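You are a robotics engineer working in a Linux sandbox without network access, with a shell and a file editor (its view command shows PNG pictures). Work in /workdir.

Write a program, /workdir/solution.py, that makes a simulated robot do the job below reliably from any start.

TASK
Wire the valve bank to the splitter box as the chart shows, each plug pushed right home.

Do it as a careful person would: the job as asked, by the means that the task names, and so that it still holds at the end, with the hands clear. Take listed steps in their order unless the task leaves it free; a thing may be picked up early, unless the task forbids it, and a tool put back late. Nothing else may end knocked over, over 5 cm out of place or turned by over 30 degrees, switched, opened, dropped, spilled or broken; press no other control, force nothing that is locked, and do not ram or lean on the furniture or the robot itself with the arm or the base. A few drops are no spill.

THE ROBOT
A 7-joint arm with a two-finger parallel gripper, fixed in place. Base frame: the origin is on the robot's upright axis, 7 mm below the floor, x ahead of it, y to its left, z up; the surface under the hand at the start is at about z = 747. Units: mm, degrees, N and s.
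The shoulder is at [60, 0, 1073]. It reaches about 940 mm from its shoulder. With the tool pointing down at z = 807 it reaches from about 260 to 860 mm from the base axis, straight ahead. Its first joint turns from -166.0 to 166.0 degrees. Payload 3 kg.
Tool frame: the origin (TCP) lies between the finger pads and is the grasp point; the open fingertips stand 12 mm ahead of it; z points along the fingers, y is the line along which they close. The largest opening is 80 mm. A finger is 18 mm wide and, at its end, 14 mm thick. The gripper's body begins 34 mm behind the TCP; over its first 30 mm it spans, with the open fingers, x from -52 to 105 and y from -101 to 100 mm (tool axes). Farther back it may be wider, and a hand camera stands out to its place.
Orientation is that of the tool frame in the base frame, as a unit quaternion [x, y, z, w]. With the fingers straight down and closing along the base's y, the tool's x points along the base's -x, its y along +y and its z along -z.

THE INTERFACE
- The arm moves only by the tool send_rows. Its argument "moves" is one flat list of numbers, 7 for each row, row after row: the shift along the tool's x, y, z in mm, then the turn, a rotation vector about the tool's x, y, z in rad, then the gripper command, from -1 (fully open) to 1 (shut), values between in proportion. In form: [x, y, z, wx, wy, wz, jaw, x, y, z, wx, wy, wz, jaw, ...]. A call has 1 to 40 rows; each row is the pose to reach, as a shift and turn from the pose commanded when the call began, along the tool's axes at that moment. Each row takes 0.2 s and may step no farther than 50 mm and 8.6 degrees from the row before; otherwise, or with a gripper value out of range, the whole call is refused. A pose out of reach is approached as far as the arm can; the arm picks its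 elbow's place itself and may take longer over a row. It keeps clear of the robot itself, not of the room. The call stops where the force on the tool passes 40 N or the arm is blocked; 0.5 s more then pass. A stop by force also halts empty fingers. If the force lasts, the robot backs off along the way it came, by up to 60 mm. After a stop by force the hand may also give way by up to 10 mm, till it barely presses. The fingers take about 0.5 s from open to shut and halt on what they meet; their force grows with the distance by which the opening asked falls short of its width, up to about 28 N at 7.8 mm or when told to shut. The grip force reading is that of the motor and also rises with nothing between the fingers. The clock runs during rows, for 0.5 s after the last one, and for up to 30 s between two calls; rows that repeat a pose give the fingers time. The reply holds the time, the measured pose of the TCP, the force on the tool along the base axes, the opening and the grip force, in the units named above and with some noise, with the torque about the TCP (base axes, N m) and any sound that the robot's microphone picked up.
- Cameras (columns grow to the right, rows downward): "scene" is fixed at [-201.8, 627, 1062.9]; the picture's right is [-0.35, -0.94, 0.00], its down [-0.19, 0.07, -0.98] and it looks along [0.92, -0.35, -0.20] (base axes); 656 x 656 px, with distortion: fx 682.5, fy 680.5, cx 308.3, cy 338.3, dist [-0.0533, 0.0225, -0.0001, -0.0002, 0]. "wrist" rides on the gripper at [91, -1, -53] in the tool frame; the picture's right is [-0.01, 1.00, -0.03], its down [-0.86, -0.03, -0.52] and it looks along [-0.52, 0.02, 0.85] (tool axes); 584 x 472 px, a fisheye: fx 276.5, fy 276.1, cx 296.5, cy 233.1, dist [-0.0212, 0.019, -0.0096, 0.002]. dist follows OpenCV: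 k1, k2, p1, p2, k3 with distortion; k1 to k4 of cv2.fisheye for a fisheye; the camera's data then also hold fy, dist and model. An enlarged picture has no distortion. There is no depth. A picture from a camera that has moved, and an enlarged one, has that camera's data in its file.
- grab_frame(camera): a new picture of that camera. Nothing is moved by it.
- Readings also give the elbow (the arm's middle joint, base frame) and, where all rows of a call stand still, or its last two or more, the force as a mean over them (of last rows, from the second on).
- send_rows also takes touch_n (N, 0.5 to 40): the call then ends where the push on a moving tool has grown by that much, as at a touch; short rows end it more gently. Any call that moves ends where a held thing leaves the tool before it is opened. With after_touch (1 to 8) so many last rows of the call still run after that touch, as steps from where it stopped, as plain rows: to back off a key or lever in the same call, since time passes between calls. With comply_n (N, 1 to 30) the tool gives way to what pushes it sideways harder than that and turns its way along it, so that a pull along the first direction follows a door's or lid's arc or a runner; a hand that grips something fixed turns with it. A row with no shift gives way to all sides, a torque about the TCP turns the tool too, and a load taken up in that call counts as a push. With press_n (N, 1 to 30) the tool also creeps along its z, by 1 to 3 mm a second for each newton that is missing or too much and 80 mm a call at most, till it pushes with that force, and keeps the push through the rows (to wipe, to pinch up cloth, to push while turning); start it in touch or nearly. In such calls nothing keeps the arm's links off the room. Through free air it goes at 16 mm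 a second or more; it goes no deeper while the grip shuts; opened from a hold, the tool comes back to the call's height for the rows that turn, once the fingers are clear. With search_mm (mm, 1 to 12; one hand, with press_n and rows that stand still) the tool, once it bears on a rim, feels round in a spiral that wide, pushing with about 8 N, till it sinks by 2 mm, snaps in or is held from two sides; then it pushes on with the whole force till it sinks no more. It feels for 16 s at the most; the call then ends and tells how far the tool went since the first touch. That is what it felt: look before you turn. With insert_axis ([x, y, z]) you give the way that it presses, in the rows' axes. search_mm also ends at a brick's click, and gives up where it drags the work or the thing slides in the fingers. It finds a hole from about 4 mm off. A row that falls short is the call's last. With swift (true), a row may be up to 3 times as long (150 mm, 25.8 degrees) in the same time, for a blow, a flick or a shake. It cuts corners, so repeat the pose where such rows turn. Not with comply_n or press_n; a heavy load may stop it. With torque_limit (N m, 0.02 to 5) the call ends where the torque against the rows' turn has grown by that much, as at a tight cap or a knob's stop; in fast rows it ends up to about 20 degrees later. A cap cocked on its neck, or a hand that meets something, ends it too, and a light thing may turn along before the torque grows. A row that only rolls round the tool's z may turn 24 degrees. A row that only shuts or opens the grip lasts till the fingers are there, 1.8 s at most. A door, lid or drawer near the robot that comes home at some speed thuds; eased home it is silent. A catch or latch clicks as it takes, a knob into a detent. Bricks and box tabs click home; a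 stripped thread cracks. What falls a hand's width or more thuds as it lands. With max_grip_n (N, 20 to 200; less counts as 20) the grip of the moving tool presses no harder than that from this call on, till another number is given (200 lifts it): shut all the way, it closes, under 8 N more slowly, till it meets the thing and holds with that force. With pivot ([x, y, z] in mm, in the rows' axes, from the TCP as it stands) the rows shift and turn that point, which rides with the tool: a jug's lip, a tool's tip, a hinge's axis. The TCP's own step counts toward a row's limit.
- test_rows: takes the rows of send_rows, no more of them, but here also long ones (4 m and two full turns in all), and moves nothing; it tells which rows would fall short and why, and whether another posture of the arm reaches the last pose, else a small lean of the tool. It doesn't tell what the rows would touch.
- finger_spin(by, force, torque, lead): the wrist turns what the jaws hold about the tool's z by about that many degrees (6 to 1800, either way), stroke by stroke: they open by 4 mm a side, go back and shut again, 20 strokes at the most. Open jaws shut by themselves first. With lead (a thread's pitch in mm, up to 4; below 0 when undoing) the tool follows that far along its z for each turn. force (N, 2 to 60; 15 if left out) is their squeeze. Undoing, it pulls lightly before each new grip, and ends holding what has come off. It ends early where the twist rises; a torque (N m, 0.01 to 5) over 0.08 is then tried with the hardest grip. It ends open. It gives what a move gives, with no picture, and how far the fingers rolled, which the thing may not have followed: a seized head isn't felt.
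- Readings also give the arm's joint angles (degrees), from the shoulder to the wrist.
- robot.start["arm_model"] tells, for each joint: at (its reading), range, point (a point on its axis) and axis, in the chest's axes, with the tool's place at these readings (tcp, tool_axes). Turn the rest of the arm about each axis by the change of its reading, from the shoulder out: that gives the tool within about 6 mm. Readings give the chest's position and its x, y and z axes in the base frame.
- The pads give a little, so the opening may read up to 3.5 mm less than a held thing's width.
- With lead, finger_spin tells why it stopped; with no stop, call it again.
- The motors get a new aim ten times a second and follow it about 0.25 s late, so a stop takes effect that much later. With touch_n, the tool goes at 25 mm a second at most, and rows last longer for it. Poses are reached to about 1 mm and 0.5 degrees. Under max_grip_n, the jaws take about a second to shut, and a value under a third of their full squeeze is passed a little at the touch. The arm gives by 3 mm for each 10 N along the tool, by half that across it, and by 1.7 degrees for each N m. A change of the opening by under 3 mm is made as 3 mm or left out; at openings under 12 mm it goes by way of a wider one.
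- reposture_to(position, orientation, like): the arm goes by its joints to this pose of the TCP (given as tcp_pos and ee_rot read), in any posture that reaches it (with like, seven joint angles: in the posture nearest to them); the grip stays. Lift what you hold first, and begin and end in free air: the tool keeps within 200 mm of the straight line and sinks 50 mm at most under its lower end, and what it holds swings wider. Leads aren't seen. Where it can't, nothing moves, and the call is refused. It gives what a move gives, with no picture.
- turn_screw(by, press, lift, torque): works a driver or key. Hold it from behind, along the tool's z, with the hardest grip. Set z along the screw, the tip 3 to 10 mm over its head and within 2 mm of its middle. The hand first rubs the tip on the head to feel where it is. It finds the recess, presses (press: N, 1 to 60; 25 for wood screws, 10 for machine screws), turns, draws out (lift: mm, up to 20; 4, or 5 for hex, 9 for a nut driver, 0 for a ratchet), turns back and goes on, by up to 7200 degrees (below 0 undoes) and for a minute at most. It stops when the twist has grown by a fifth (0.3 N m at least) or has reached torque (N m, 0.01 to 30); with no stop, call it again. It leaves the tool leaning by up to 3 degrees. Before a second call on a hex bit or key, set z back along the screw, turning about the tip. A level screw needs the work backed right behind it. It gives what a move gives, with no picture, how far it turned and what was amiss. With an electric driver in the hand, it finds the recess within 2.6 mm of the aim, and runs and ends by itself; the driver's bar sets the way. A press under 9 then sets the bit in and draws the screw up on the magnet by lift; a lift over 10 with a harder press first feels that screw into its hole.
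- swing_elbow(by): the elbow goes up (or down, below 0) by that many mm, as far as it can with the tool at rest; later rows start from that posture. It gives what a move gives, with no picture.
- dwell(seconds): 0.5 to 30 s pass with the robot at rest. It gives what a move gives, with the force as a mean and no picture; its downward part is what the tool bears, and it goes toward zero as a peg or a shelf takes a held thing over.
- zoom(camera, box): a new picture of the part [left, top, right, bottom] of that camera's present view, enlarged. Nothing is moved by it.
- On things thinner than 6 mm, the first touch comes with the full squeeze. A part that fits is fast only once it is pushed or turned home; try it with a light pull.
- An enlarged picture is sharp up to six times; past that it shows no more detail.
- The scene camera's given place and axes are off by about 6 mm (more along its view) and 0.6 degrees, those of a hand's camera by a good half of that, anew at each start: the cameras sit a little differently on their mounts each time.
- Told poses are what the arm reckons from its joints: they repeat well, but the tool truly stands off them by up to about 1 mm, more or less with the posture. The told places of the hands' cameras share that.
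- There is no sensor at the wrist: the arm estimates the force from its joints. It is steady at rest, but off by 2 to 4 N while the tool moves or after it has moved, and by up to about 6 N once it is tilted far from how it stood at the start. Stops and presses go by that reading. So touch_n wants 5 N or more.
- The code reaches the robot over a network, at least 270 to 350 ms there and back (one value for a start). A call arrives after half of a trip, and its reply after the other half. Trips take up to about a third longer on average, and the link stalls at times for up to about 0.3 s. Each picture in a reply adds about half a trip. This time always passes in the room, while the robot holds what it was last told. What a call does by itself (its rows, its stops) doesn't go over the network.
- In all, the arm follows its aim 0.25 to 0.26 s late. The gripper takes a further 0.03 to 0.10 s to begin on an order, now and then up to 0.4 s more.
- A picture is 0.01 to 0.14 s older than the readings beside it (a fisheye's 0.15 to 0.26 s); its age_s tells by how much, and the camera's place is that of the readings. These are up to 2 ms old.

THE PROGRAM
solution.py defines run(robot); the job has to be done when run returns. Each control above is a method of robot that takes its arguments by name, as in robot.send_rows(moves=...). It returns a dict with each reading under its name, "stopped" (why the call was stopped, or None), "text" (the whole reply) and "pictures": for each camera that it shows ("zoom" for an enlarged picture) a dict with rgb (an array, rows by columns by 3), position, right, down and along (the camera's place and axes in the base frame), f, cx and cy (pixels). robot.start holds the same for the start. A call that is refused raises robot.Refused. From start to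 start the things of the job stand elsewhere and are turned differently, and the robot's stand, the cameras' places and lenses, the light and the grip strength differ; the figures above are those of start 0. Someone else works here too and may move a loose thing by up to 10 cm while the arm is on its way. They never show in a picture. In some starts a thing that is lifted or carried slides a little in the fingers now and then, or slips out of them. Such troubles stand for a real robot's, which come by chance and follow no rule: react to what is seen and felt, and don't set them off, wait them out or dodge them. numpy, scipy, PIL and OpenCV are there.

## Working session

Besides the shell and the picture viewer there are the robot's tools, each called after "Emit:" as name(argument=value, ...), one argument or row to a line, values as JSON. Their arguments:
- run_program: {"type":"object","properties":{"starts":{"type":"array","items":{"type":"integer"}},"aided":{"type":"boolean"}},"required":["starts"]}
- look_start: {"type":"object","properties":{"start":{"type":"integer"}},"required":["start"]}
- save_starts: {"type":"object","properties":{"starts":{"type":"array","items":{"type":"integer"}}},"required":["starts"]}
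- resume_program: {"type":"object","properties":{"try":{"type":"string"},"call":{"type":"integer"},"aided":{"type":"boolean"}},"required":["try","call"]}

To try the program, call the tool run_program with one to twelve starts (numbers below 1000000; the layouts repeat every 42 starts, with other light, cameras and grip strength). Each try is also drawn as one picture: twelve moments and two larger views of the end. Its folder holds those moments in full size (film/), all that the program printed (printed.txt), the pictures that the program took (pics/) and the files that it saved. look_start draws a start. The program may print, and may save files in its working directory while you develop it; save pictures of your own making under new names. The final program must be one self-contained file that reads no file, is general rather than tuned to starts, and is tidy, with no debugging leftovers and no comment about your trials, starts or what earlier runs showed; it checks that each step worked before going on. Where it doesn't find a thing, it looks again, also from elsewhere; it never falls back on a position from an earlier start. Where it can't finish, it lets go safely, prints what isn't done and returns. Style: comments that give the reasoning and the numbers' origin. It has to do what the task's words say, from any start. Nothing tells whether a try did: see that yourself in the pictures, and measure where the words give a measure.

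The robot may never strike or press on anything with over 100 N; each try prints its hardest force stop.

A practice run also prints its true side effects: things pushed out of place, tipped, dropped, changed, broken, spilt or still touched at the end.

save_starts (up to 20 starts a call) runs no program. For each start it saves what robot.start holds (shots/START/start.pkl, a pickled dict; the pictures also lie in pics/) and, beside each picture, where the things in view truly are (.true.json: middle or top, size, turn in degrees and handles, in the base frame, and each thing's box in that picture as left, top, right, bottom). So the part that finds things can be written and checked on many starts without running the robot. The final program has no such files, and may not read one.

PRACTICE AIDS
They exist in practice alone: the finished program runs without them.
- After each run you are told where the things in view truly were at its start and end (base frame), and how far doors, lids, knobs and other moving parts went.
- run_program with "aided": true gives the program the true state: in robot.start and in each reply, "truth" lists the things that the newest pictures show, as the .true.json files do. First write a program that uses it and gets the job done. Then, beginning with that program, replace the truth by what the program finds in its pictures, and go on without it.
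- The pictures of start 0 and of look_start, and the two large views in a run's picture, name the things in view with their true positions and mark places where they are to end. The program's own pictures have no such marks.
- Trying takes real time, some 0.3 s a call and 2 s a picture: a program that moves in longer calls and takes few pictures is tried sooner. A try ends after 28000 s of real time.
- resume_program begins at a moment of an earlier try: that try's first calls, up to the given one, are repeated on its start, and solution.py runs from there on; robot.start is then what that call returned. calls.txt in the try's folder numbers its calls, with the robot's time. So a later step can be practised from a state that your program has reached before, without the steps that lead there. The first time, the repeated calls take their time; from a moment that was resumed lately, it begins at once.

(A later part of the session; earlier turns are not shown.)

Emit:
resume_program(
  try="022_start187",
  call=42,
  aided=true,
)

```text
start 187: the program ran to its end; ended at 97 s after 3 calls; force stops 0; side effects: none; picture: runs/024_start187/film.png
truly, at the start (base frame, mm): yellow lead middle [544.0, 420.0, 748.0]; yellow plug middle [354.0, 605.0, 753.0], turned 13.0 degrees; yellow plug middle [776.0, 262.0, 753.0], turned -107.0 degrees; red lead middle [536.0, 408.0, 748.0]; red plug middle [325.0, 574.0, 753.0], turned 28.0 degrees; red plug middle [758.0, 240.0, 753.0], turned -127.0 degrees; green lead middle [537.0, 373.0, 748.0]; green plug middle [297.0, 547.0, 753.0], turned 53.0 degrees; green plug middle [769.0, 189.0, 753.0], turned -127.0 degrees; blue lead middle [493.0, 372.0, 748.0]; blue plug middle [272.0, 524.0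, 753.0], turned 20.0 degrees; blue plug middle [725.0, 201.0, 753.0], turned -138.0 degrees; wiring board middle [583.0, 468.0, 741.0], turned -37.0 degrees; splitter box middle [735.0, 403.0, 784.0], turned -37.0 degrees; valve bank middle [487.0, 590.0, 785.0], turned -37.0 degrees
truly, at the end (base frame, mm): yellow lead middle [448.0, 432.0, 755.0]; yellow plug middle [265.0, 617.0, 756.0], turned -12.0 degrees; yellow plug middle [711.0, 299.0, 753.0], turned -117.0 degrees; red lead middle [531.0, 402.0, 748.0]; red plug middle [315.0, 583.0, 753.0], turned 25.0 degrees; red plug middle [767.0, 233.0, 753.0], turned -120.0 degrees; green lead middle [536.0, 373.0, 748.0]; green plug middle [297.0, 547.0, 753.0], turned 51.0 degrees; green plug middle [769.0, 189.0, 753.0], turned -128.0 degrees; blue lead middle [493.0, 372.0, 748.0]; blue plug middle [272.0, 524.0, 753.0], turned 20.0 degrees; blue plug middle [725.0, 201.0, 753.0], turned -138.0 degrees; valve bank middle [487.0, 590.0, 785.0], turned -37.0 degrees; wiring board middle [583.0, 468.0, 741.0], turned -37.0 degrees
[3] [-321.18487549  -25.31228853  129.10009601] [65.5, 36.6, 3.6, 93.6, -2.5, 50.0, 17.1]
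```

```bash
cd /workdir/runs; cat 023*/notes.txt 024*/notes.txt
```

```text
[1]   UNWIND [  92.   42.  -36.  101. -110.  -26.  -62.]
[2]   from [-201. -200.  169.] [  72.   10.  -27.  136. -112.  -19.  -89.]
[3]   to [-200. -200.  260.] [ 59.  -6.   2. 134.   0.  52.   7.] None
[4] [-319.73434744  -25.20754221  129.400024  ] [64.0, 36.5, 5.3, 93.8, -4.1, 49.9, 17.8]
[0]   UNWIND [  96.   50.  -32.   80. -163.  -33.   22.]
[1]   from [-200. -200.  170.] [ 114.   21.  -60.  124. -148.  -22.  -11.]
[2]   to [-200. -200.  260.] [ 61.  -6.  -0. 134.  -0.  52.   8.] None
[3] [-321.18487549  -25.31228853  129.10009601] [65.5, 36.6, 3.6, 93.6, -2.5, 50.0, 17.1]
```

```bash
cd /workdir/dev; cat build.sh; wc -l src/*.py; cat src/a_head.py src/b_arm.py
```

```text
#!/bin/bash
# build.sh [final]
cd /workdir/dev; cat src/*.py > prog.py
if [ "$1" = final ]; then grep -v "# DEV$" prog.py > ../solution.py; else cat prog.py $1 tail.py > ../solution.py; fi
python3 -m py_compile ../solution.py && rm -rf ../__pycache__
  115 src/a_head.py
  171 src/b_arm.py
   89 src/c_view.py
  282 src/d_bench.py
  205 src/e_leads.py
  187 src/f_plan.py
  388 src/g_job.py
 1437 total
"""Wire the valve bank to the splitter box as the chart shows.

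The wrist camera finds the eight port labels, calibrates itself on them and reads the chart. Then,
plug by plug, the robot surveys the leads, takes a plug (moving it to a free place first where the
hand can't get a straight grip), sights it against its socket and presses it home.

Frames, all as 4 x 4 poses in mm and with angles in degrees:
  board: origin on top of the board's middle, x from the valves to the splitter, y toward the chart.
  hand:  origin between the fingertips, x away from the camera, z up the fingers.
  plug:  origin in the middle of the coloured body, x toward the tip.
"""
import itertools
from collections import Counter, namedtuple

import cv2
import numpy as np
from numpy.linalg import inv, norm
from scipy import ndimage
from scipy.optimize import least_squares
from scipy.spatial import KDTree
from scipy.spatial.transform import Rotation

COLOURS = ("red", "yellow", "green", "blue")
PORTS = "1234ABCD"

# The parts at nominal size, measured in calibrated pictures. Blocks and plugs share one scale
# factor, which is found from the spacing of the labels.
BLOCK_PLACES = ((-150.0, 40.0, 0.0), (160.0, 40.0, 0.0))     # valve bank, splitter box; not scaled
PORT_SPACING = (60.0, 46.0)
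LABEL_Y, LABEL_Z, LABEL_SIZE = -25.0, (68.6, 72.0), (26.5, 28.8)
SOCKET_Y, SOCKET_Z = -44.8, 49.6
# Boxes (low corner, high corner): the valves' base, coils and bodies; the splitter's base and box.
BLOCK_BOXES = (np.array([[(-125, -36, 0), (125, 43, 31)], [(-109, -45, 30), (109, 43, 69)],
                         [(-114, -9, 30), (114, 43, 75)]]),
               np.array([[(-100, -45, 0), (100, 43, 21)], [(-92, -45, 20), (92, 43, 72)]]))
PLUG_TIP, COLLAR_END, PLUG_WIDTH = 32.0, 21.4, 15.0
PLUG_BOXES = np.array([[(-10.4, -7.5, -7.5), (COLLAR_END, 7.5, 7.5)], [(-21, -4, -4), (-10.4, 4, 4)]])
CABLE_RADIUS = 2.2
BOARD_THICKNESS = 8.0

# The robot, from its description.
SHOULDER = np.array([60.0, 0.0, 1073.0])
TABLE_Z = 747.0             # good to 10 mm: only used to aim the first look
FINGERTIP = 12.0            # ahead of the TCP
WIDE_OPEN = 80.0
ARM_STIFFNESS = 4.7         # N per mm in a level push, measured against a block
# The hand's outline as boxes, measured by touch and in pictures.
HAND_BOXES = np.array([[(-20, -101, 46), (20, 101, 62)],        # body, tapering toward the fingers
                       [(-25, -101, 62), (25, 101, 77)],
                       [(-32, -101, 77), (32, 101, 112)],
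                       [(20, -22, 58), (52, 22, 112)],          # connector
                       [(-112, -20, 44), (-70, 20, 90)],        # camera
                       [(-70, -12, 70), (-25, 12, 112)],        # its bracket
                       [(-45, -45, 112), (45, 45, 220)]], float)  # wrist
TRAVEL_Z = 95.0             # fingertips at this height pass over the blocks (78 at most)
CARRY_Z = 72.0              # and at this one, with a plug, over the seated plugs (60 at most)
LET_GO = 25.0               # an opening that frees a plug and spares its neighbours


class Setback(Exception):
    """A step did not work out; the text says how."""


# ---------------------------------------------------------------------------------------- geometry

def pose(position=(0, 0, 0), heading=0.0, pitch=0.0, roll=0.0):
    """The pose whose x axis points to `heading` and rises by `pitch`."""
    result = np.eye(4)
    result[:3, :3] = Rotation.from_euler("ZYX", [heading, -pitch, roll], degrees=True).as_matrix()
    result[:3, 3] = position
    return result


def angles(frame):
    """Heading, pitch and roll of a pose."""
    return Rotation.from_matrix(frame[:3, :3]).as_euler("ZYX", degrees=True) * [1, -1, 1]


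def shifted(frame, shift):
    return pose(shift) @ frame


def at_height(frame, z):
    return shifted(frame, (0, 0, z - frame[2, 3]))


def apply(frame, points):
    return np.asarray(points, float) @ frame[:3, :3].T + frame[:3, 3]


def wrap(angle):
    return (angle + 180) % 360 - 180


def grid(*axes):
    """All combinations of the given x, y and z values; a single value adds no dimension."""
    return np.stack(np.meshgrid(*axes, indexing="ij"), -1).squeeze().astype(float)


def box_distance(points, boxes):
    """Each point's distance from the nearest box, below 0 inside it."""
    beyond = np.maximum(boxes[:, 0] - points[:, None], points[:, None] - boxes[:, 1])
    return (norm(np.maximum(beyond, 0), axis=2) + np.minimum(beyond.max(2), 0)).min(1)


def ray_range(origin, rays, boxes):
    """How far each ray gets before it enters one of the boxes."""
    reach = np.full(rays.shape[:-1], 1e4)
    for low, high in boxes:
        a, b = (low - origin) / (rays + 1e-9), (high - origin) / (rays + 1e-9)
        enter, leave = np.minimum(a, b).max(-1), np.maximum(a, b).min(-1)
        reach = np.where((enter > 0) & (enter < leave), np.minimum(reach, enter), reach)
    return reach


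# --------------------------------------------------------------------------------------------- arm

TOOL_IN_HAND = pose((0, 0, FINGERTIP), pitch=180)


def finger_boxes(opening):
    """Each finger is 14 mm thick over its last 16 mm and flares outward above that."""
    y = opening / 2
    left = np.array([[(-9.5, y, 0), (9.5, y + 14, 16)], [(-10, y, 16), (10, y + 20, 30)],
                     [(-11, y, 30), (11, y + 27, 46)]])
    return np.r_[left, np.sort(left * (1, -1, 1), 1)]


class Arm:
    """Moves the hand to poses given in the board frame."""

    def __init__(self, robot):
        self.robot = robot
        self.board = np.eye(4)
        self.opening = WIDE_OPEN
        self.reply = robot.start
        self.sounds = []
        self.commanded, self.checks = self.measured(), 1
        self.idle_force = np.zeros(3)

    def measured(self):
        """The hand's pose in the base frame."""
        tool = pose(self.reply["tcp_pos"])
        tool[:3, :3] = Rotation.from_quat(self.reply["ee_rot"]).as_matrix()
        return tool @ inv(TOOL_IN_HAND)

    @property
    def hand(self):
        return inv(self.board) @ self.measured()

    @property
    def aim(self):
        return inv(self.board) @ self.commanded

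    @property
    def force(self):
        return np.asarray(self.reply.get("mean force", self.reply["ft_force"])) @ self.board[:3, :3]

    @property
    def width(self):
        return self.reply["gripper_width"]

    def push(self, frame):
        """How hard the hand pushes along each of the frame's axes."""
        return (self.idle_force - self.force) @ frame[:3, :3]

    def twist(self, hand):
        """The hand's heading against the arm's own, which joint 7 has to make up; the number
        jumps in the middle of the sector that this joint can't reach."""
        hand = self.board @ hand
        x, y, _ = hand[:3, 3] - SHOULDER
        return wrap(angles(hand)[0] - np.degrees(np.arctan2(y, x)) - 45) + 45

    def stretch(self, hand):
        """Distance from the shoulder to the wrist's centre, which by the arm's model lies 207 mm
        behind the TCP and 88 mm off the tool's axis. The straight arm spans 719 mm."""
        x, y, z = apply(inv(self.board @ hand), SHOULDER)
        return np.hypot(np.hypot(x, y) - 88, z - 207 - FINGERTIP)

    def wrist_bend(self, hand):
        """The angle from the forearm to the fingers in the arm's plane, as a straight-line fit to
        the arm's model for grips on the table. Where it passes zero, the wrist may flip over."""
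        hand = self.board @ hand
        outward = (hand[:3, 3] - SHOULDER)[:2]
        lean = np.degrees(np.arcsin(-hand[:2, 2] @ outward / norm(outward)))
        return 0.115 * norm(outward) - 40 - 1.6 * lean

    def reaches(self, hand):
        return self.stretch(hand) < 713 and -108 < self.twist(hand) < 198

    def within_reach(self, hand, limit=695):
        """The pose, drawn toward the robot as far as the arm needs."""
        toward = (apply(inv(self.board), SHOULDER) - hand[:3, 3]) * (1, 1, 0)
        return shifted(hand, toward / norm(toward) * max(self.stretch(hand) - limit, 0))

    def rows(self, hands):
        """Rows count from the commanded pose, which no reply tells: so it is tracked here."""
        moves = []
        for hand in hands:
            step = inv(self.aim @ TOOL_IN_HAND) @ hand @ TOOL_IN_HAND
            turn = Rotation.from_matrix(step[:3, :3]).as_rotvec()
            moves += [*step[:3, 3], *turn, 1 - 2 * self.opening / WIDE_OPEN]
        return [float(value) for value in moves]

    def send(self, hands, **options):
        """Run through the poses; true if the arm neither was stopped nor fell short."""
        for first in range(0, len(hands), 25):      # under half a turn in a call
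            part = hands[first:first + 25]
            self.reply = self.robot.send_rows(moves=self.rows(part), **options)
            self.sounds.append(str(self.reply.get("heard", "")))
            self.commanded = self.board @ part[-1]
            # A row that fell short shows only in a miss greater than the arm's give explains.
            miss = inv(self.commanded) @ self.measured()
            fell_short = norm(miss[:3, 3]) > 3 + 0.3 * norm(self.force) or norm(angles(miss)) > 3
            if fell_short and not self.reply["stopped"]: print("  SHORT", miss[:3, 3].round(1), angles(miss).round(1), self.force.round())  # DEV
            if self.reply["stopped"] or fell_short or "press_n" in options:
                self.commanded, self.checks = self.measured(), 0
                return False
        return True

    def go(self, *targets, step=40.0, opening=None, **options):
        """Straight lines through the targets, at most `step` mm and 7 degrees a row."""
        if opening is not None:
            self.opening = opening
        hands = [self.aim]
        for target in targets:
            start = hands[-1]
            shift, turn = target[:3, 3] - start[:3, 3], wrap(angles(target) - angles(start))
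            turn[0] += 360 * round((self.twist(target) - self.twist(start) - turn[0]) / 360)
            count = int(max(norm(shift) / step, norm(turn) / 7)) + 1
            between = [pose(start[:3, 3] + shift * k / count, *(angles(start) + turn * k / count))
                       for k in range(1, count)]
            # Turning a leaning hand swings the wrist out farther than at either end.
            limit = max(self.stretch(start), self.stretch(target), 710)
            hands += [self.within_reach(hand, limit) for hand in between] + [target]
        return self.send(hands[1:] + hands[-1:], **options)

    def glide(self, *targets, **options):
        """A move that ends in free air. There the hand stands within 0.5 mm of its command, so the
        mean over the last five such stops keeps the tracked command true."""
        if not self.go(*targets, **options):
            return False
        self.checks, self.idle_force = min(self.checks + 1, 5), self.force
        error = inv(self.commanded) @ self.measured()
        self.commanded = self.commanded @ pose(error[:3, 3] / self.checks, *angles(error) / self.checks)
        return True

    def rise(self, z):
        if self.aim[2, 3] < z - 2:
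            self.glide(at_height(self.aim, z), step=25)

    def travel(self, target, opening=None):
        """Bring the empty hand to a pose, or as near as it reaches, by way of the travel height."""
        self.rise(TRAVEL_Z)
        joints, target = self.reply["joint angles"], self.within_reach(target)
        flipped = abs(joints[4]) > 80 and joints[5] < 10
        if flipped or not self.glide(target, opening=opening):
            self.unwind()
            if not self.glide(target, opening=opening):
                raise Setback("the arm did not get where it was sent")

    def unwind(self):
        """Go by the joints to the plain posture: elbow up, forearm unrolled. On such a move the hand
        may stray by 200 mm and sink by 50, so it starts well in front of the blocks and above them."""
        x = np.clip(self.aim[0, 3], -200, 200)
        print("  UNWIND", np.round(self.reply["joint angles"]))  # DEV
        self.glide(pose((x, -200, 170), *angles(self.aim)), step=25)
        print("  from", self.hand[:3, 3].round(), np.round(self.reply["joint angles"]))  # DEV
        hand = pose((x, -200, 260), 90)
        tool = self.board @ hand @ TOOL_IN_HAND
        like = [angles(self.board @ hand)[0] - self.twist(hand), 0, 0, 120, 0, 60, -self.twist(hand)]
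        self.reply = self.robot.reposture_to(position=tool[:3, 3].tolist(), like=[float(joint) for joint in like],
                                             orientation=Rotation.from_matrix(tool[:3, :3]).as_quat().tolist())
        self.commanded, self.checks = self.measured(), 0
        print("  to", self.hand[:3, 3].round(), np.round(self.reply["joint angles"]), self.reply["stopped"])  # DEV

    def grip(self, opening):
        """The fingertips swing on arcs, and the arm makes up for that with some lag: so the
        fingers move by steps, lest they press on the floor."""
        steps = np.linspace(self.width, opening, int(abs(opening - self.width) / 14) + 2)[1:-1]
        self.opening, moves = opening, []
        for width in [*steps[steps > 12], opening, opening, opening]:       # small steps fail under 12 mm
            moves += [0.0] * 6 + [float(1 - 2 * width / WIDE_OPEN)]
        self.reply = self.robot.send_rows(moves=moves)
```

```bash
cd /workdir/dev; cat src/g_job.py
```

```text
# ----------------------------------------------------------------------------------------- the job

def find_seat(view, seat, scale):
    """The expected seat, moved sideways to where the view shows a dark bore in a lighter rim."""
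    offsets = np.arange(-10, 10.01, 0.1)
    patch = np.log(view.sample(view.grey, apply(seat, grid([COLLAR_END * scale], offsets, offsets))) + 15)
    distance = norm(grid(offsets[35:-35], offsets[35:-35]), axis=-1)
    matches = []
    for radius in np.arange(4.5, 5.35, 0.1) * scale:
        rim, bore = (np.exp(-((distance - r) / 0.25) ** 2) for r in (radius, radius - 0.7))
        match = cv2.matchTemplate(patch, np.float32(rim / rim.sum() - bore / bore.sum()), cv2.TM_CCORR)
        i, j = np.unravel_index(match.argmax(), match.shape)
        matches.append((match[i, j], 0.1 * i - 3.5, 0.1 * j - 3.5))
        matches[-1] += (radius / scale,)  # DEV
    contrast, y, z = max(matches)[:3]
    print("  rim", np.round(max(matches), 2))  # DEV
    if contrast < 0.1:      # a bare face gives 0.02, a socket 0.3 or more
        raise Setback("the socket is not where it was")
    return seat @ pose((0, y, z))


def tilt_to_collar(view, frame, scale):
    """The plug's pose, tilted so that its collar ends where the view turns from bright to dark.
    That edge lies near the tip, whose height matters most."""
    rises = np.arange(-3, 3.01, 0.05)
    strip = apply(frame, grid([COLLAR_END], np.arange(-2, 2.1, 0.25), PLUG_WIDTH / 2 + rises) * scale)
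    brightness = np.log(view.sample(view.rgb.min(-1), strip).mean(0) + 10)
    rise = rises[0] + 0.05 * peak(-ndimage.gaussian_filter1d(brightness, 3, order=1))
    return frame @ pose(pitch=np.degrees(rise / COLLAR_END))


def find_held_plug(view, colour, guess, scale, doubt):
    """The pose of the plug between the fingers; `guess` is right unless it has slid in them. Along
    the line of sight, a shift of less than `doubt` mm is put down to the fit and left out."""
    sights, fits = [Sight(view)], []
    for slide, tilt in itertools.product((0, -7, 7), (0, -18, 18)):
        fits.append(fit_plug(sights, colour, guess @ pose((slide, 0, 0), 0, tilt), scale, (3, 1, 3, 0.3, 5), False))
        if fits[-1][1] > 0.85:
            break
    found, share = max(fits, key=lambda fit: fit[1])
    if share < 0.5:
        raise Setback(f"the {colour} plug does not sit in the fingers as it should")
    found = tilt_to_collar(view, found, scale)
    ends = [(0, 0, 0), (PLUG_TIP, 0, 0)]  # DEV
    print("  held", len(fits), round(share, 2), (apply(inv(guess) @ found, ends) - ends).round(1).tolist(), angles(inv(guess) @ found)[1].round(1))  # DEV
    # The pads hide the plug's flanks, so it looks farther off; the correction was measured by touch.
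    found = found @ pose((-1.2, 0, -0.3))
    slide, line = (inv(guess) @ found)[0, 3], apply(found, (COLLAR_END, 0, PLUG_WIDTH / 2)) - view.position
    return shifted(found, -line * slide / (line @ guess[:3, 0])) if abs(slide) < doubt else found


class Job:
    MOST_ROUNDS, MOST_TRIES = 60, 14        # in all and for one port; mostly one a port will do

    def __init__(self, robot, arm):
        self.arm = arm
        self.bench = Bench(robot, arm)
        self.chart = self.bench.read_chart()
        self.nose = (PLUG_TIP - COLLAR_END) * self.bench.scale
        self.tries = Counter()      # by port
        self.failed = []            # hand poses of grips that came to nothing
        self.last_seen = {}         # by port: where its plug is thought to lie
        self.latched = set()        # ports at which the plug was heard to snap in
        self.unchecked = set()      # blocks that may have moved or lost a plug since they were seen

    def open_ports(self):
        return [port for port in range(8) if port not in self.bench.seated]

    def name(self, port):
        return f"{self.chart[port]} plug for port {PORTS[port]}"

    def both_loose(self, port):
        """Whether neither end of this port's lead is plugged in."""
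        return all(self.chart[other] != self.chart[port] for other in self.bench.seated)

    def work(self):
        gone_over = False
        for _ in range(self.MOST_ROUNDS):
            try:
                # A latched plug has 1.5 mm of play, and may creep back within it as its lead pulls.
                # So when all are in, those that have done so are pressed once more.
                while self.unchecked:
                    self.inspect(self.unchecked.pop(), play=2.0)
                if not self.open_ports() and not gone_over:
                    gone_over = True
                    for block in (1, 0):
                        self.inspect(block, play=0.85)
                ports = [port for port in self.open_ports() if self.tries[port] < self.MOST_TRIES]
                if not ports:
                    return
                self.take_turn(ports)
            except (Setback, self.arm.robot.Refused) as setback:
                print(f"Setback: {setback}")
                self.let_go()
                self.unchecked = {0, 1}

    def urgency(self, port):
        """Low for the port to do next. Inner ports come first: that leaves each lead slack for its
        other end, and a plug in an outermost port juts out over those still lying on the board."""
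        return 0.05 * abs(self.bench.seat(port)[0, 3]) + 20 * (port in (0, 7)) + 3 * self.tries[port]

    def take_turn(self, ports):
        """Survey one side, then seat the plug there that is best to take, or move it clear."""
        first = min(ports, key=self.urgency)
        self.tries[first] += 1
        survey = self.search(first)
        options = []
        for port in ports:
            plug = self.plug_for(port, survey)
            if plug and side_of(port) == side_of(first):
                self.last_seen[port] = plug.pose[:3, 3]
                planner = Planner(survey, plug, port, self.failed)
                grip = planner.grip()
                print("  option", self.name(port), plug.pose[:3, 3].round(), angles(plug.pose)[:2].round(), round(planner.burden(), 2), round(planner.overhang()), grip and (grip.kind, round(grip.cost, 1), angles(grip.hand)[:2].round()))  # DEV
                if grip:
                    # A plug near a block goes first, as each one that is seated makes it harder to get.
                    cost = (grip.cost + 12 * planner.burden() - 4 * min(planner.overhang(), 20)
                            + self.urgency(port) - 3 * (port == first))
                    options.append((cost, planner, grip))
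        if not options:
            raise Setback(f"no way to take the {self.name(first)}")
        _, planner, grip = min(options, key=lambda option: option[0])
        port, plug = planner.port, planner.plug
        self.tries[first] -= 1
        self.tries[port] += 1
        print("DO", self.name(port), grip.kind)  # DEV
        found = self.check_place(plug, grip)
        self.failed.append(grip.hand)
        grip = grip._replace(hand=found @ inv(plug.pose) @ grip.hand)
        if grip.kind == "straight":
            self.plug_in(planner, found, grip)
        elif grip.kind == "pinch":
            self.move_clear(planner, grip)
        else:
            self.rake(grip)

    def plug_for(self, port, survey):
        """The loose plug of the port's colour that lies most toward the port's side."""
        side, seats = side_of(port), [self.bench.seat(other) for other in range(8) if other != port]
        loose = [plug for plug in survey.plugs if plug.colour == self.chart[port]
                 and not (self.both_loose(port) and side * plug.pose[0, 3] < -100)
                 and all(norm((plug.pose - seat)[:3, 3]) > 14 for seat in seats)]
        return max(loose, key=lambda plug: side * plug.pose[0, 3], default=None)

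    def search(self, port):
        """A survey with the port's plug near its middle. The leads are a little longer than the row
        of blocks, so the first look is at that row's end."""
        side = side_of(port)
        spots = [self.last_seen.get(port, (255 * side, -90))[:2]]
        spots += [(x * side, y) for x, y in ((255, -90), (110, -90), (220, -220), (360, -20), (0, -200), (-110, -90))]
        for x, y in spots:
            survey = Survey(self.bench, x, -90 if -160 < y < -30 else y - 30 * (y > -30))
            plug = self.plug_for(port, survey)
            if plug and norm(plug.pose[:2, 3] - survey.spot) > 100:
                survey = Survey(self.bench, plug.pose[0, 3], plug.pose[1, 3] - 20)
                plug = self.plug_for(port, survey)
            if plug:
                return survey
        raise Setback(f"the {self.name(port)} was not found")

    def check_place(self, plug, grip):
        """A last look from above the grip, as the lead may have been moved since the survey."""
        above = pose((*grip.hand[:2, 3], TRAVEL_Z), angles(grip.hand)[0], max(angles(grip.hand)[1], 0))
        self.arm.travel(above, grip.opening)
        view = self.bench.look()
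        # These rays are as long as the way to the plug.
        rays = apply(plug.pose, grid([-15, -5, 5], [0], [0])) - view.position
        if self.bench.free_range(view.position, rays).min() < 1:
            print("  HIDDEN")  # DEV
            return plug.pose
        found, share = fit_plug([Sight(view)], plug.colour, plug.pose, self.bench.scale, (2, 3, 0.05, 5, 0.2))
        print("  check", round(share, 2), (inv(plug.pose) @ found)[:3, 3].round(1), angles(inv(plug.pose) @ found).round(1))  # DEV
        if share < 0.4 or norm((found - plug.pose)[:3, 3]) > 4:
            raise Setback(f"the {plug.colour} plug is no longer where it was")
        return found

    def reach_down(self, grip):
        """Lower the fingers by feel over the last 35 mm, where the hand is down among the blocks."""
        arm = self.arm
        above = shifted(grip.hand, (0, 0, 35))
        if not arm.glide(at_height(above, max(above[2, 3], 75)), above, step=25):
            raise Setback("the arm did not get above the grip")
        if arm.glide(shifted(grip.hand, (0, 0, 18)), step=5, touch_n=8):
            arm.go(grip.hand, step=3, touch_n=8)
        miss = (arm.hand - grip.hand)[:3, 3]
        print("  down", miss.round(1), arm.force.round(), arm.width, arm.reply["stopped"])  # DEV
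        if norm(miss) > (8 if grip.kind == "rake" else 3):
            raise Setback("the fingers met something on the way down")

    def take(self, grip):
        self.reach_down(grip)
        self.arm.grip(0.0)
        # The pads give, so the body reads about 1 mm under its width; 8 % more across its corners.
        width = PLUG_WIDTH * self.bench.scale
        least, most = (width - 3, width + 1.5) if grip.kind == "straight" else (1, grip.opening)
        print("  width", self.arm.width, round(width, 1))  # DEV
        if not least < self.arm.width < most:
            self.arm.grip(grip.opening)
            raise Setback("the fingers did not close on the plug alone")

    def carry(self, *targets):
        if not self.arm.glide(*targets, step=15) or self.arm.width < 1:
            print("  carry", self.arm.reply["stopped"], self.arm.width)  # DEV
            raise Setback("the lead slipped out or caught on something on the way")

    def lift(self, planner, height):
        """The way up for the hand that holds the plug: first out from under whatever juts out."""
        low = shifted(self.arm.aim, (0, 0, 18))
        out = shifted(low, (0, -planner.overhang(), 0))
        return low, out, at_height(out, max(height, out[2, 3]))

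    def move_clear(self, planner, grip):
        target = planner.free_place(grip.hand)
        if target is None:
            raise Setback(f"no free place for the {self.name(planner.port)}")
        self.take(grip)
        self.last_seen[planner.port] = target[:3, 3]
        # From 50 mm up the hand's body clears the blocks, and the plug the other leads.
        self.carry(*self.lift(planner, 50), at_height(target, 50), shifted(target, (0, 0, 20)))
        self.arm.go(target, step=4, touch_n=8)
        self.arm.grip(self.arm.width + 12)

    def rake(self, grip):
        """Draw the plug toward the front till the hand's whole width has room beside the blocks."""
        self.reach_down(grip)
        # Fingers that came down on top of the plug bear on it with some 5 N, to drag it along.
        start = at_height(self.arm.aim, max(grip.hand[2, 3], self.arm.aim[2, 3] - 1.5))
        self.arm.go(shifted(start, (0, min(-115 - start[1, 3], -40), 0)), step=5, touch_n=12)

    def plug_in(self, planner, found, grip):
        arm, port, seat = self.arm, planner.port, self.bench.seat(planner.port)
        self.unchecked |= {port // 4} if self.both_loose(port) else {0, 1}
        self.take(grip)
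        arm.sounds.clear()
        # Closing has centred the plug between the pads and turned it along them.
        held = inv(arm.hand) @ found
        held = pose(held[:3, 3] * (1, 0, 1), 0, angles(held)[1])
        if not planner.in_socket or (inv(seat) @ found)[0, 3] < -2.5:
            self.latched.discard(port)
        if not planner.in_socket:
            self.last_seen[port] = (found[:3, 3] + seat[:3, 3]) / 2
            before = seat @ pose((-45, 0, 0)) @ inv(held)
            self.carry(*self.lift(planner, CARRY_Z), at_height(before, CARRY_Z))
            self.last_seen[port] = before[:3, 3]
            for doubt, feel in ((4, False), (0, False), (0, True), (0, True)):
                held, seat = self.sight(port, held, doubt)
                if self.enter(held, seat, feel):
                    break
            else:
                raise Setback(f"the {self.name(port)} did not find its socket")
        short = self.press_home(port, held, seat)
        arm.grip(LET_GO)
        # Without a snap, only a second push with a fresh grip is believed.
        if not (port in self.latched and short < 2.5 or planner.in_socket and short < 1):
            self.last_seen[port] = seat[:3, 3]
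            raise Setback(f"the {self.name(port)} did not go right home")
        self.bench.seated.add(port)

    def sight(self, port, held, doubt):
        """Hold the plug just short of its socket, and so low that one enlarged picture shows both.
        Returns the plug's pose in the hand, where it may have slid, and its pose when seated."""
        bench, seat = self.bench, self.bench.seat(port)
        for _ in range(3):
            # The camera looks down on the tip by about 30 degrees plus the plug's tilt in the hand.
            near = seat @ pose((-self.nose - 13, 0, min(0.3 * angles(held)[1] - 5, 0)))
            self.carry(near @ inv(held))
            view, guess = bench.zoom(apply(near, (14, 0, 3)), 78), self.arm.hand @ held
            found = find_held_plug(view, self.chart[port], guess, bench.scale, doubt)
            held = inv(self.arm.hand) @ found
            if norm(apply(found - guess, (PLUG_TIP, 0, 0))) < 3:
                break
        seat = find_seat(view, seat, bench.scale)
        hand = seat @ inv(held)
        room = clearance(hand, np.r_[HAND_BOXES, finger_boxes(LET_GO)], bench.block_points())
        if self.arm.stretch(hand) > 717 or room < 1:
            raise Setback(f"the {self.name(port)} has slid too far in the fingers")
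        return held, seat

    def depth(self, held, seat):
        """How far the held plug's tip is past the block's face."""
        return self.nose + (inv(seat) @ self.arm.hand @ held)[0, 3]

    def press(self, seat, force, most, give=0.0):
        """Go on toward the seat by `most` mm, or by less if that brings the push up to `force`.
        The arm bends aside as it pushes, which would wedge the nose: so it yields by up to `give`.
        True if the plug resisted, and so was wiggled as well."""
        ahead, *aside = self.arm.push(seat) / ARM_STIFFNESS
        step = np.r_[np.clip(force / ARM_STIFFNESS - ahead + 0.3, 0, most), np.clip(aside, -give, give) * -0.7]
        self.arm.go(shifted(self.arm.aim, seat[:3, :3] @ step), step=2)
        resists = self.arm.push(seat)[0] > 10.5
        if resists:
            self.wiggle(seat)
        return resists

    def wiggle(self, seat):
        """Twist the plug to and fro about its axis, as far as the hand has room. That halves the
        push that a tight one needs, and lets one that has caught on the rim slip in."""
        arm, points = self.arm, self.bench.block_points()
        for angle in (5, 3.5, 2):
            left, right = (seat @ pose(roll=turn) @ inv(seat) @ arm.aim for turn in (angle, -angle))
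            if all(clearance(hand, HAND_BOXES, points) > 1 and arm.stretch(hand) < 717 for hand in (left, right)):
                arm.send([left, left, arm.aim, right, right, arm.aim, arm.aim])
                print("    wiggle", angle)  # DEV
                return

    def enter(self, held, seat, feel):
        """Put the nose into the socket, with `feel` searching round it; back off if that fails.

        Under 13 N even a tight plug sinks by 5 mm, while one on the rim stays put."""
        arm = self.arm
        far, near = (seat @ pose((-self.nose - gap, 0, 0)) @ inv(held) for gap in (8, 2))
        arm.glide(far, step=4)
        arm.glide(near, step=3)
        self.note("tip", held, seat)  # DEV
        if feel:
            axis = (inv(TOOL_IN_HAND) @ held)[:3, 0]
            arm.send([arm.aim] * 10, press_n=10, search_mm=4, insert_axis=[float(value) for value in axis])
            print("    feel", arm.reply["stopped"])  # DEV
            self.note("push", held, seat)  # DEV
        for _ in range(7):
            self.press(seat, 13, 3)
            self.note("push", held, seat)  # DEV
            if self.depth(held, seat) > 3.5:
                return True
        print("  JAM")  # DEV
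        arm.glide(far, step=4)
        return False

    def note(self, what, held, seat):  # DEV
        print("   ", what, apply(inv(seat) @ self.arm.hand @ held, (self.nose, 0, 0)).round(1), self.arm.push(seat).round(), "".join(self.arm.sounds[-2:]))  # DEV
  # DEV
    def press_home(self, port, held, seat):
        """Press till the plug snaps in, and on till it stands at its stop, some 1.5 mm farther.
        Returns how far short of its seat it seems to end.

        The blocks may slide from 16 N on, so the push rises only as far as it has to. Going on
        3 mm past the seat would only mean that the block or the grip is sliding."""
        arm = self.arm
        for force in [14] * 8 + [17] * 3 + [21, 21, 25, 25, 29, 29]:
            before, latched = self.depth(held, seat), port in self.latched
            resists = self.press(seat, force, 1.8, give=0.8)
            self.note("home", held, seat)  # DEV
            if "snap" in " ".join(arm.sounds):
                self.latched.add(port)
            if latched and resists and self.depth(held, seat) < before + 0.6 or self.depth(held, seat) > self.nose + 3:
                break
        short = self.nose - self.depth(held, seat)
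        # Ease off without ever pulling.
        slack = min((arm.hand - arm.aim)[:3, 3] @ seat[:3, 0] + 1, 0)
        arm.go(shifted(arm.aim, seat[:3, 0] * slack), step=2)
        print("  HOME", port in self.latched, round(-short, 1), force, "eased", round(arm.push(seat)[0]))  # DEV
        return short

    def inspect(self, block, play):
        """Look at a block from above; a plug that stands out by over `play` mm is to do again."""
        bench = self.bench
        sights = [Sight(bench.locate(block))]
        for port in sorted(port for port in bench.seated if port // 4 == block):
            seat = bench.seat(port)
            found, share = fit_plug(sights, self.chart[port], seat, bench.scale, (5, 2, 0.02, 3, 0.2), False)
            print("  inspect", PORTS[port], round(share, 2), (inv(seat) @ found)[:2, 3].round(1))  # DEV
            if share < 0.4 or (inv(seat) @ found)[0, 3] < -play:
                print(f"The {self.name(port)} needs another push.")
                bench.seated.remove(port)
                self.last_seen[port] = seat[:3, 3]

    def let_go(self):
        """Lay down whatever is held, well in front of the blocks, and lift the hand clear."""
        arm = self.arm
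        if arm.opening == 0 and arm.width > 1:
            if arm.hand[2, 3] > 25:
                clear = shifted(arm.aim, (0, min(-120 - arm.aim[1, 3], 0), 0))
                arm.go(clear, step=10, touch_n=15)
                arm.go(Planner.hand_at(arm.aim[:3, 3] * (1, 1, 0), *angles(clear)[:2], -2), step=5, touch_n=8)
            arm.grip(arm.width + 12)
        arm.rise(TRAVEL_Z + 60)


def run(robot):
    try:
        job = Job(robot, Arm(robot))
    except (Setback, robot.Refused) as setback:
        print(f"Nothing is wired: {setback}")
        return
    job.work()
    job.let_go()
    left = [job.name(port) for port in job.open_ports()]
    print(f"Not done: {', '.join(left)}." if left else "All eight plugs are home.")
```

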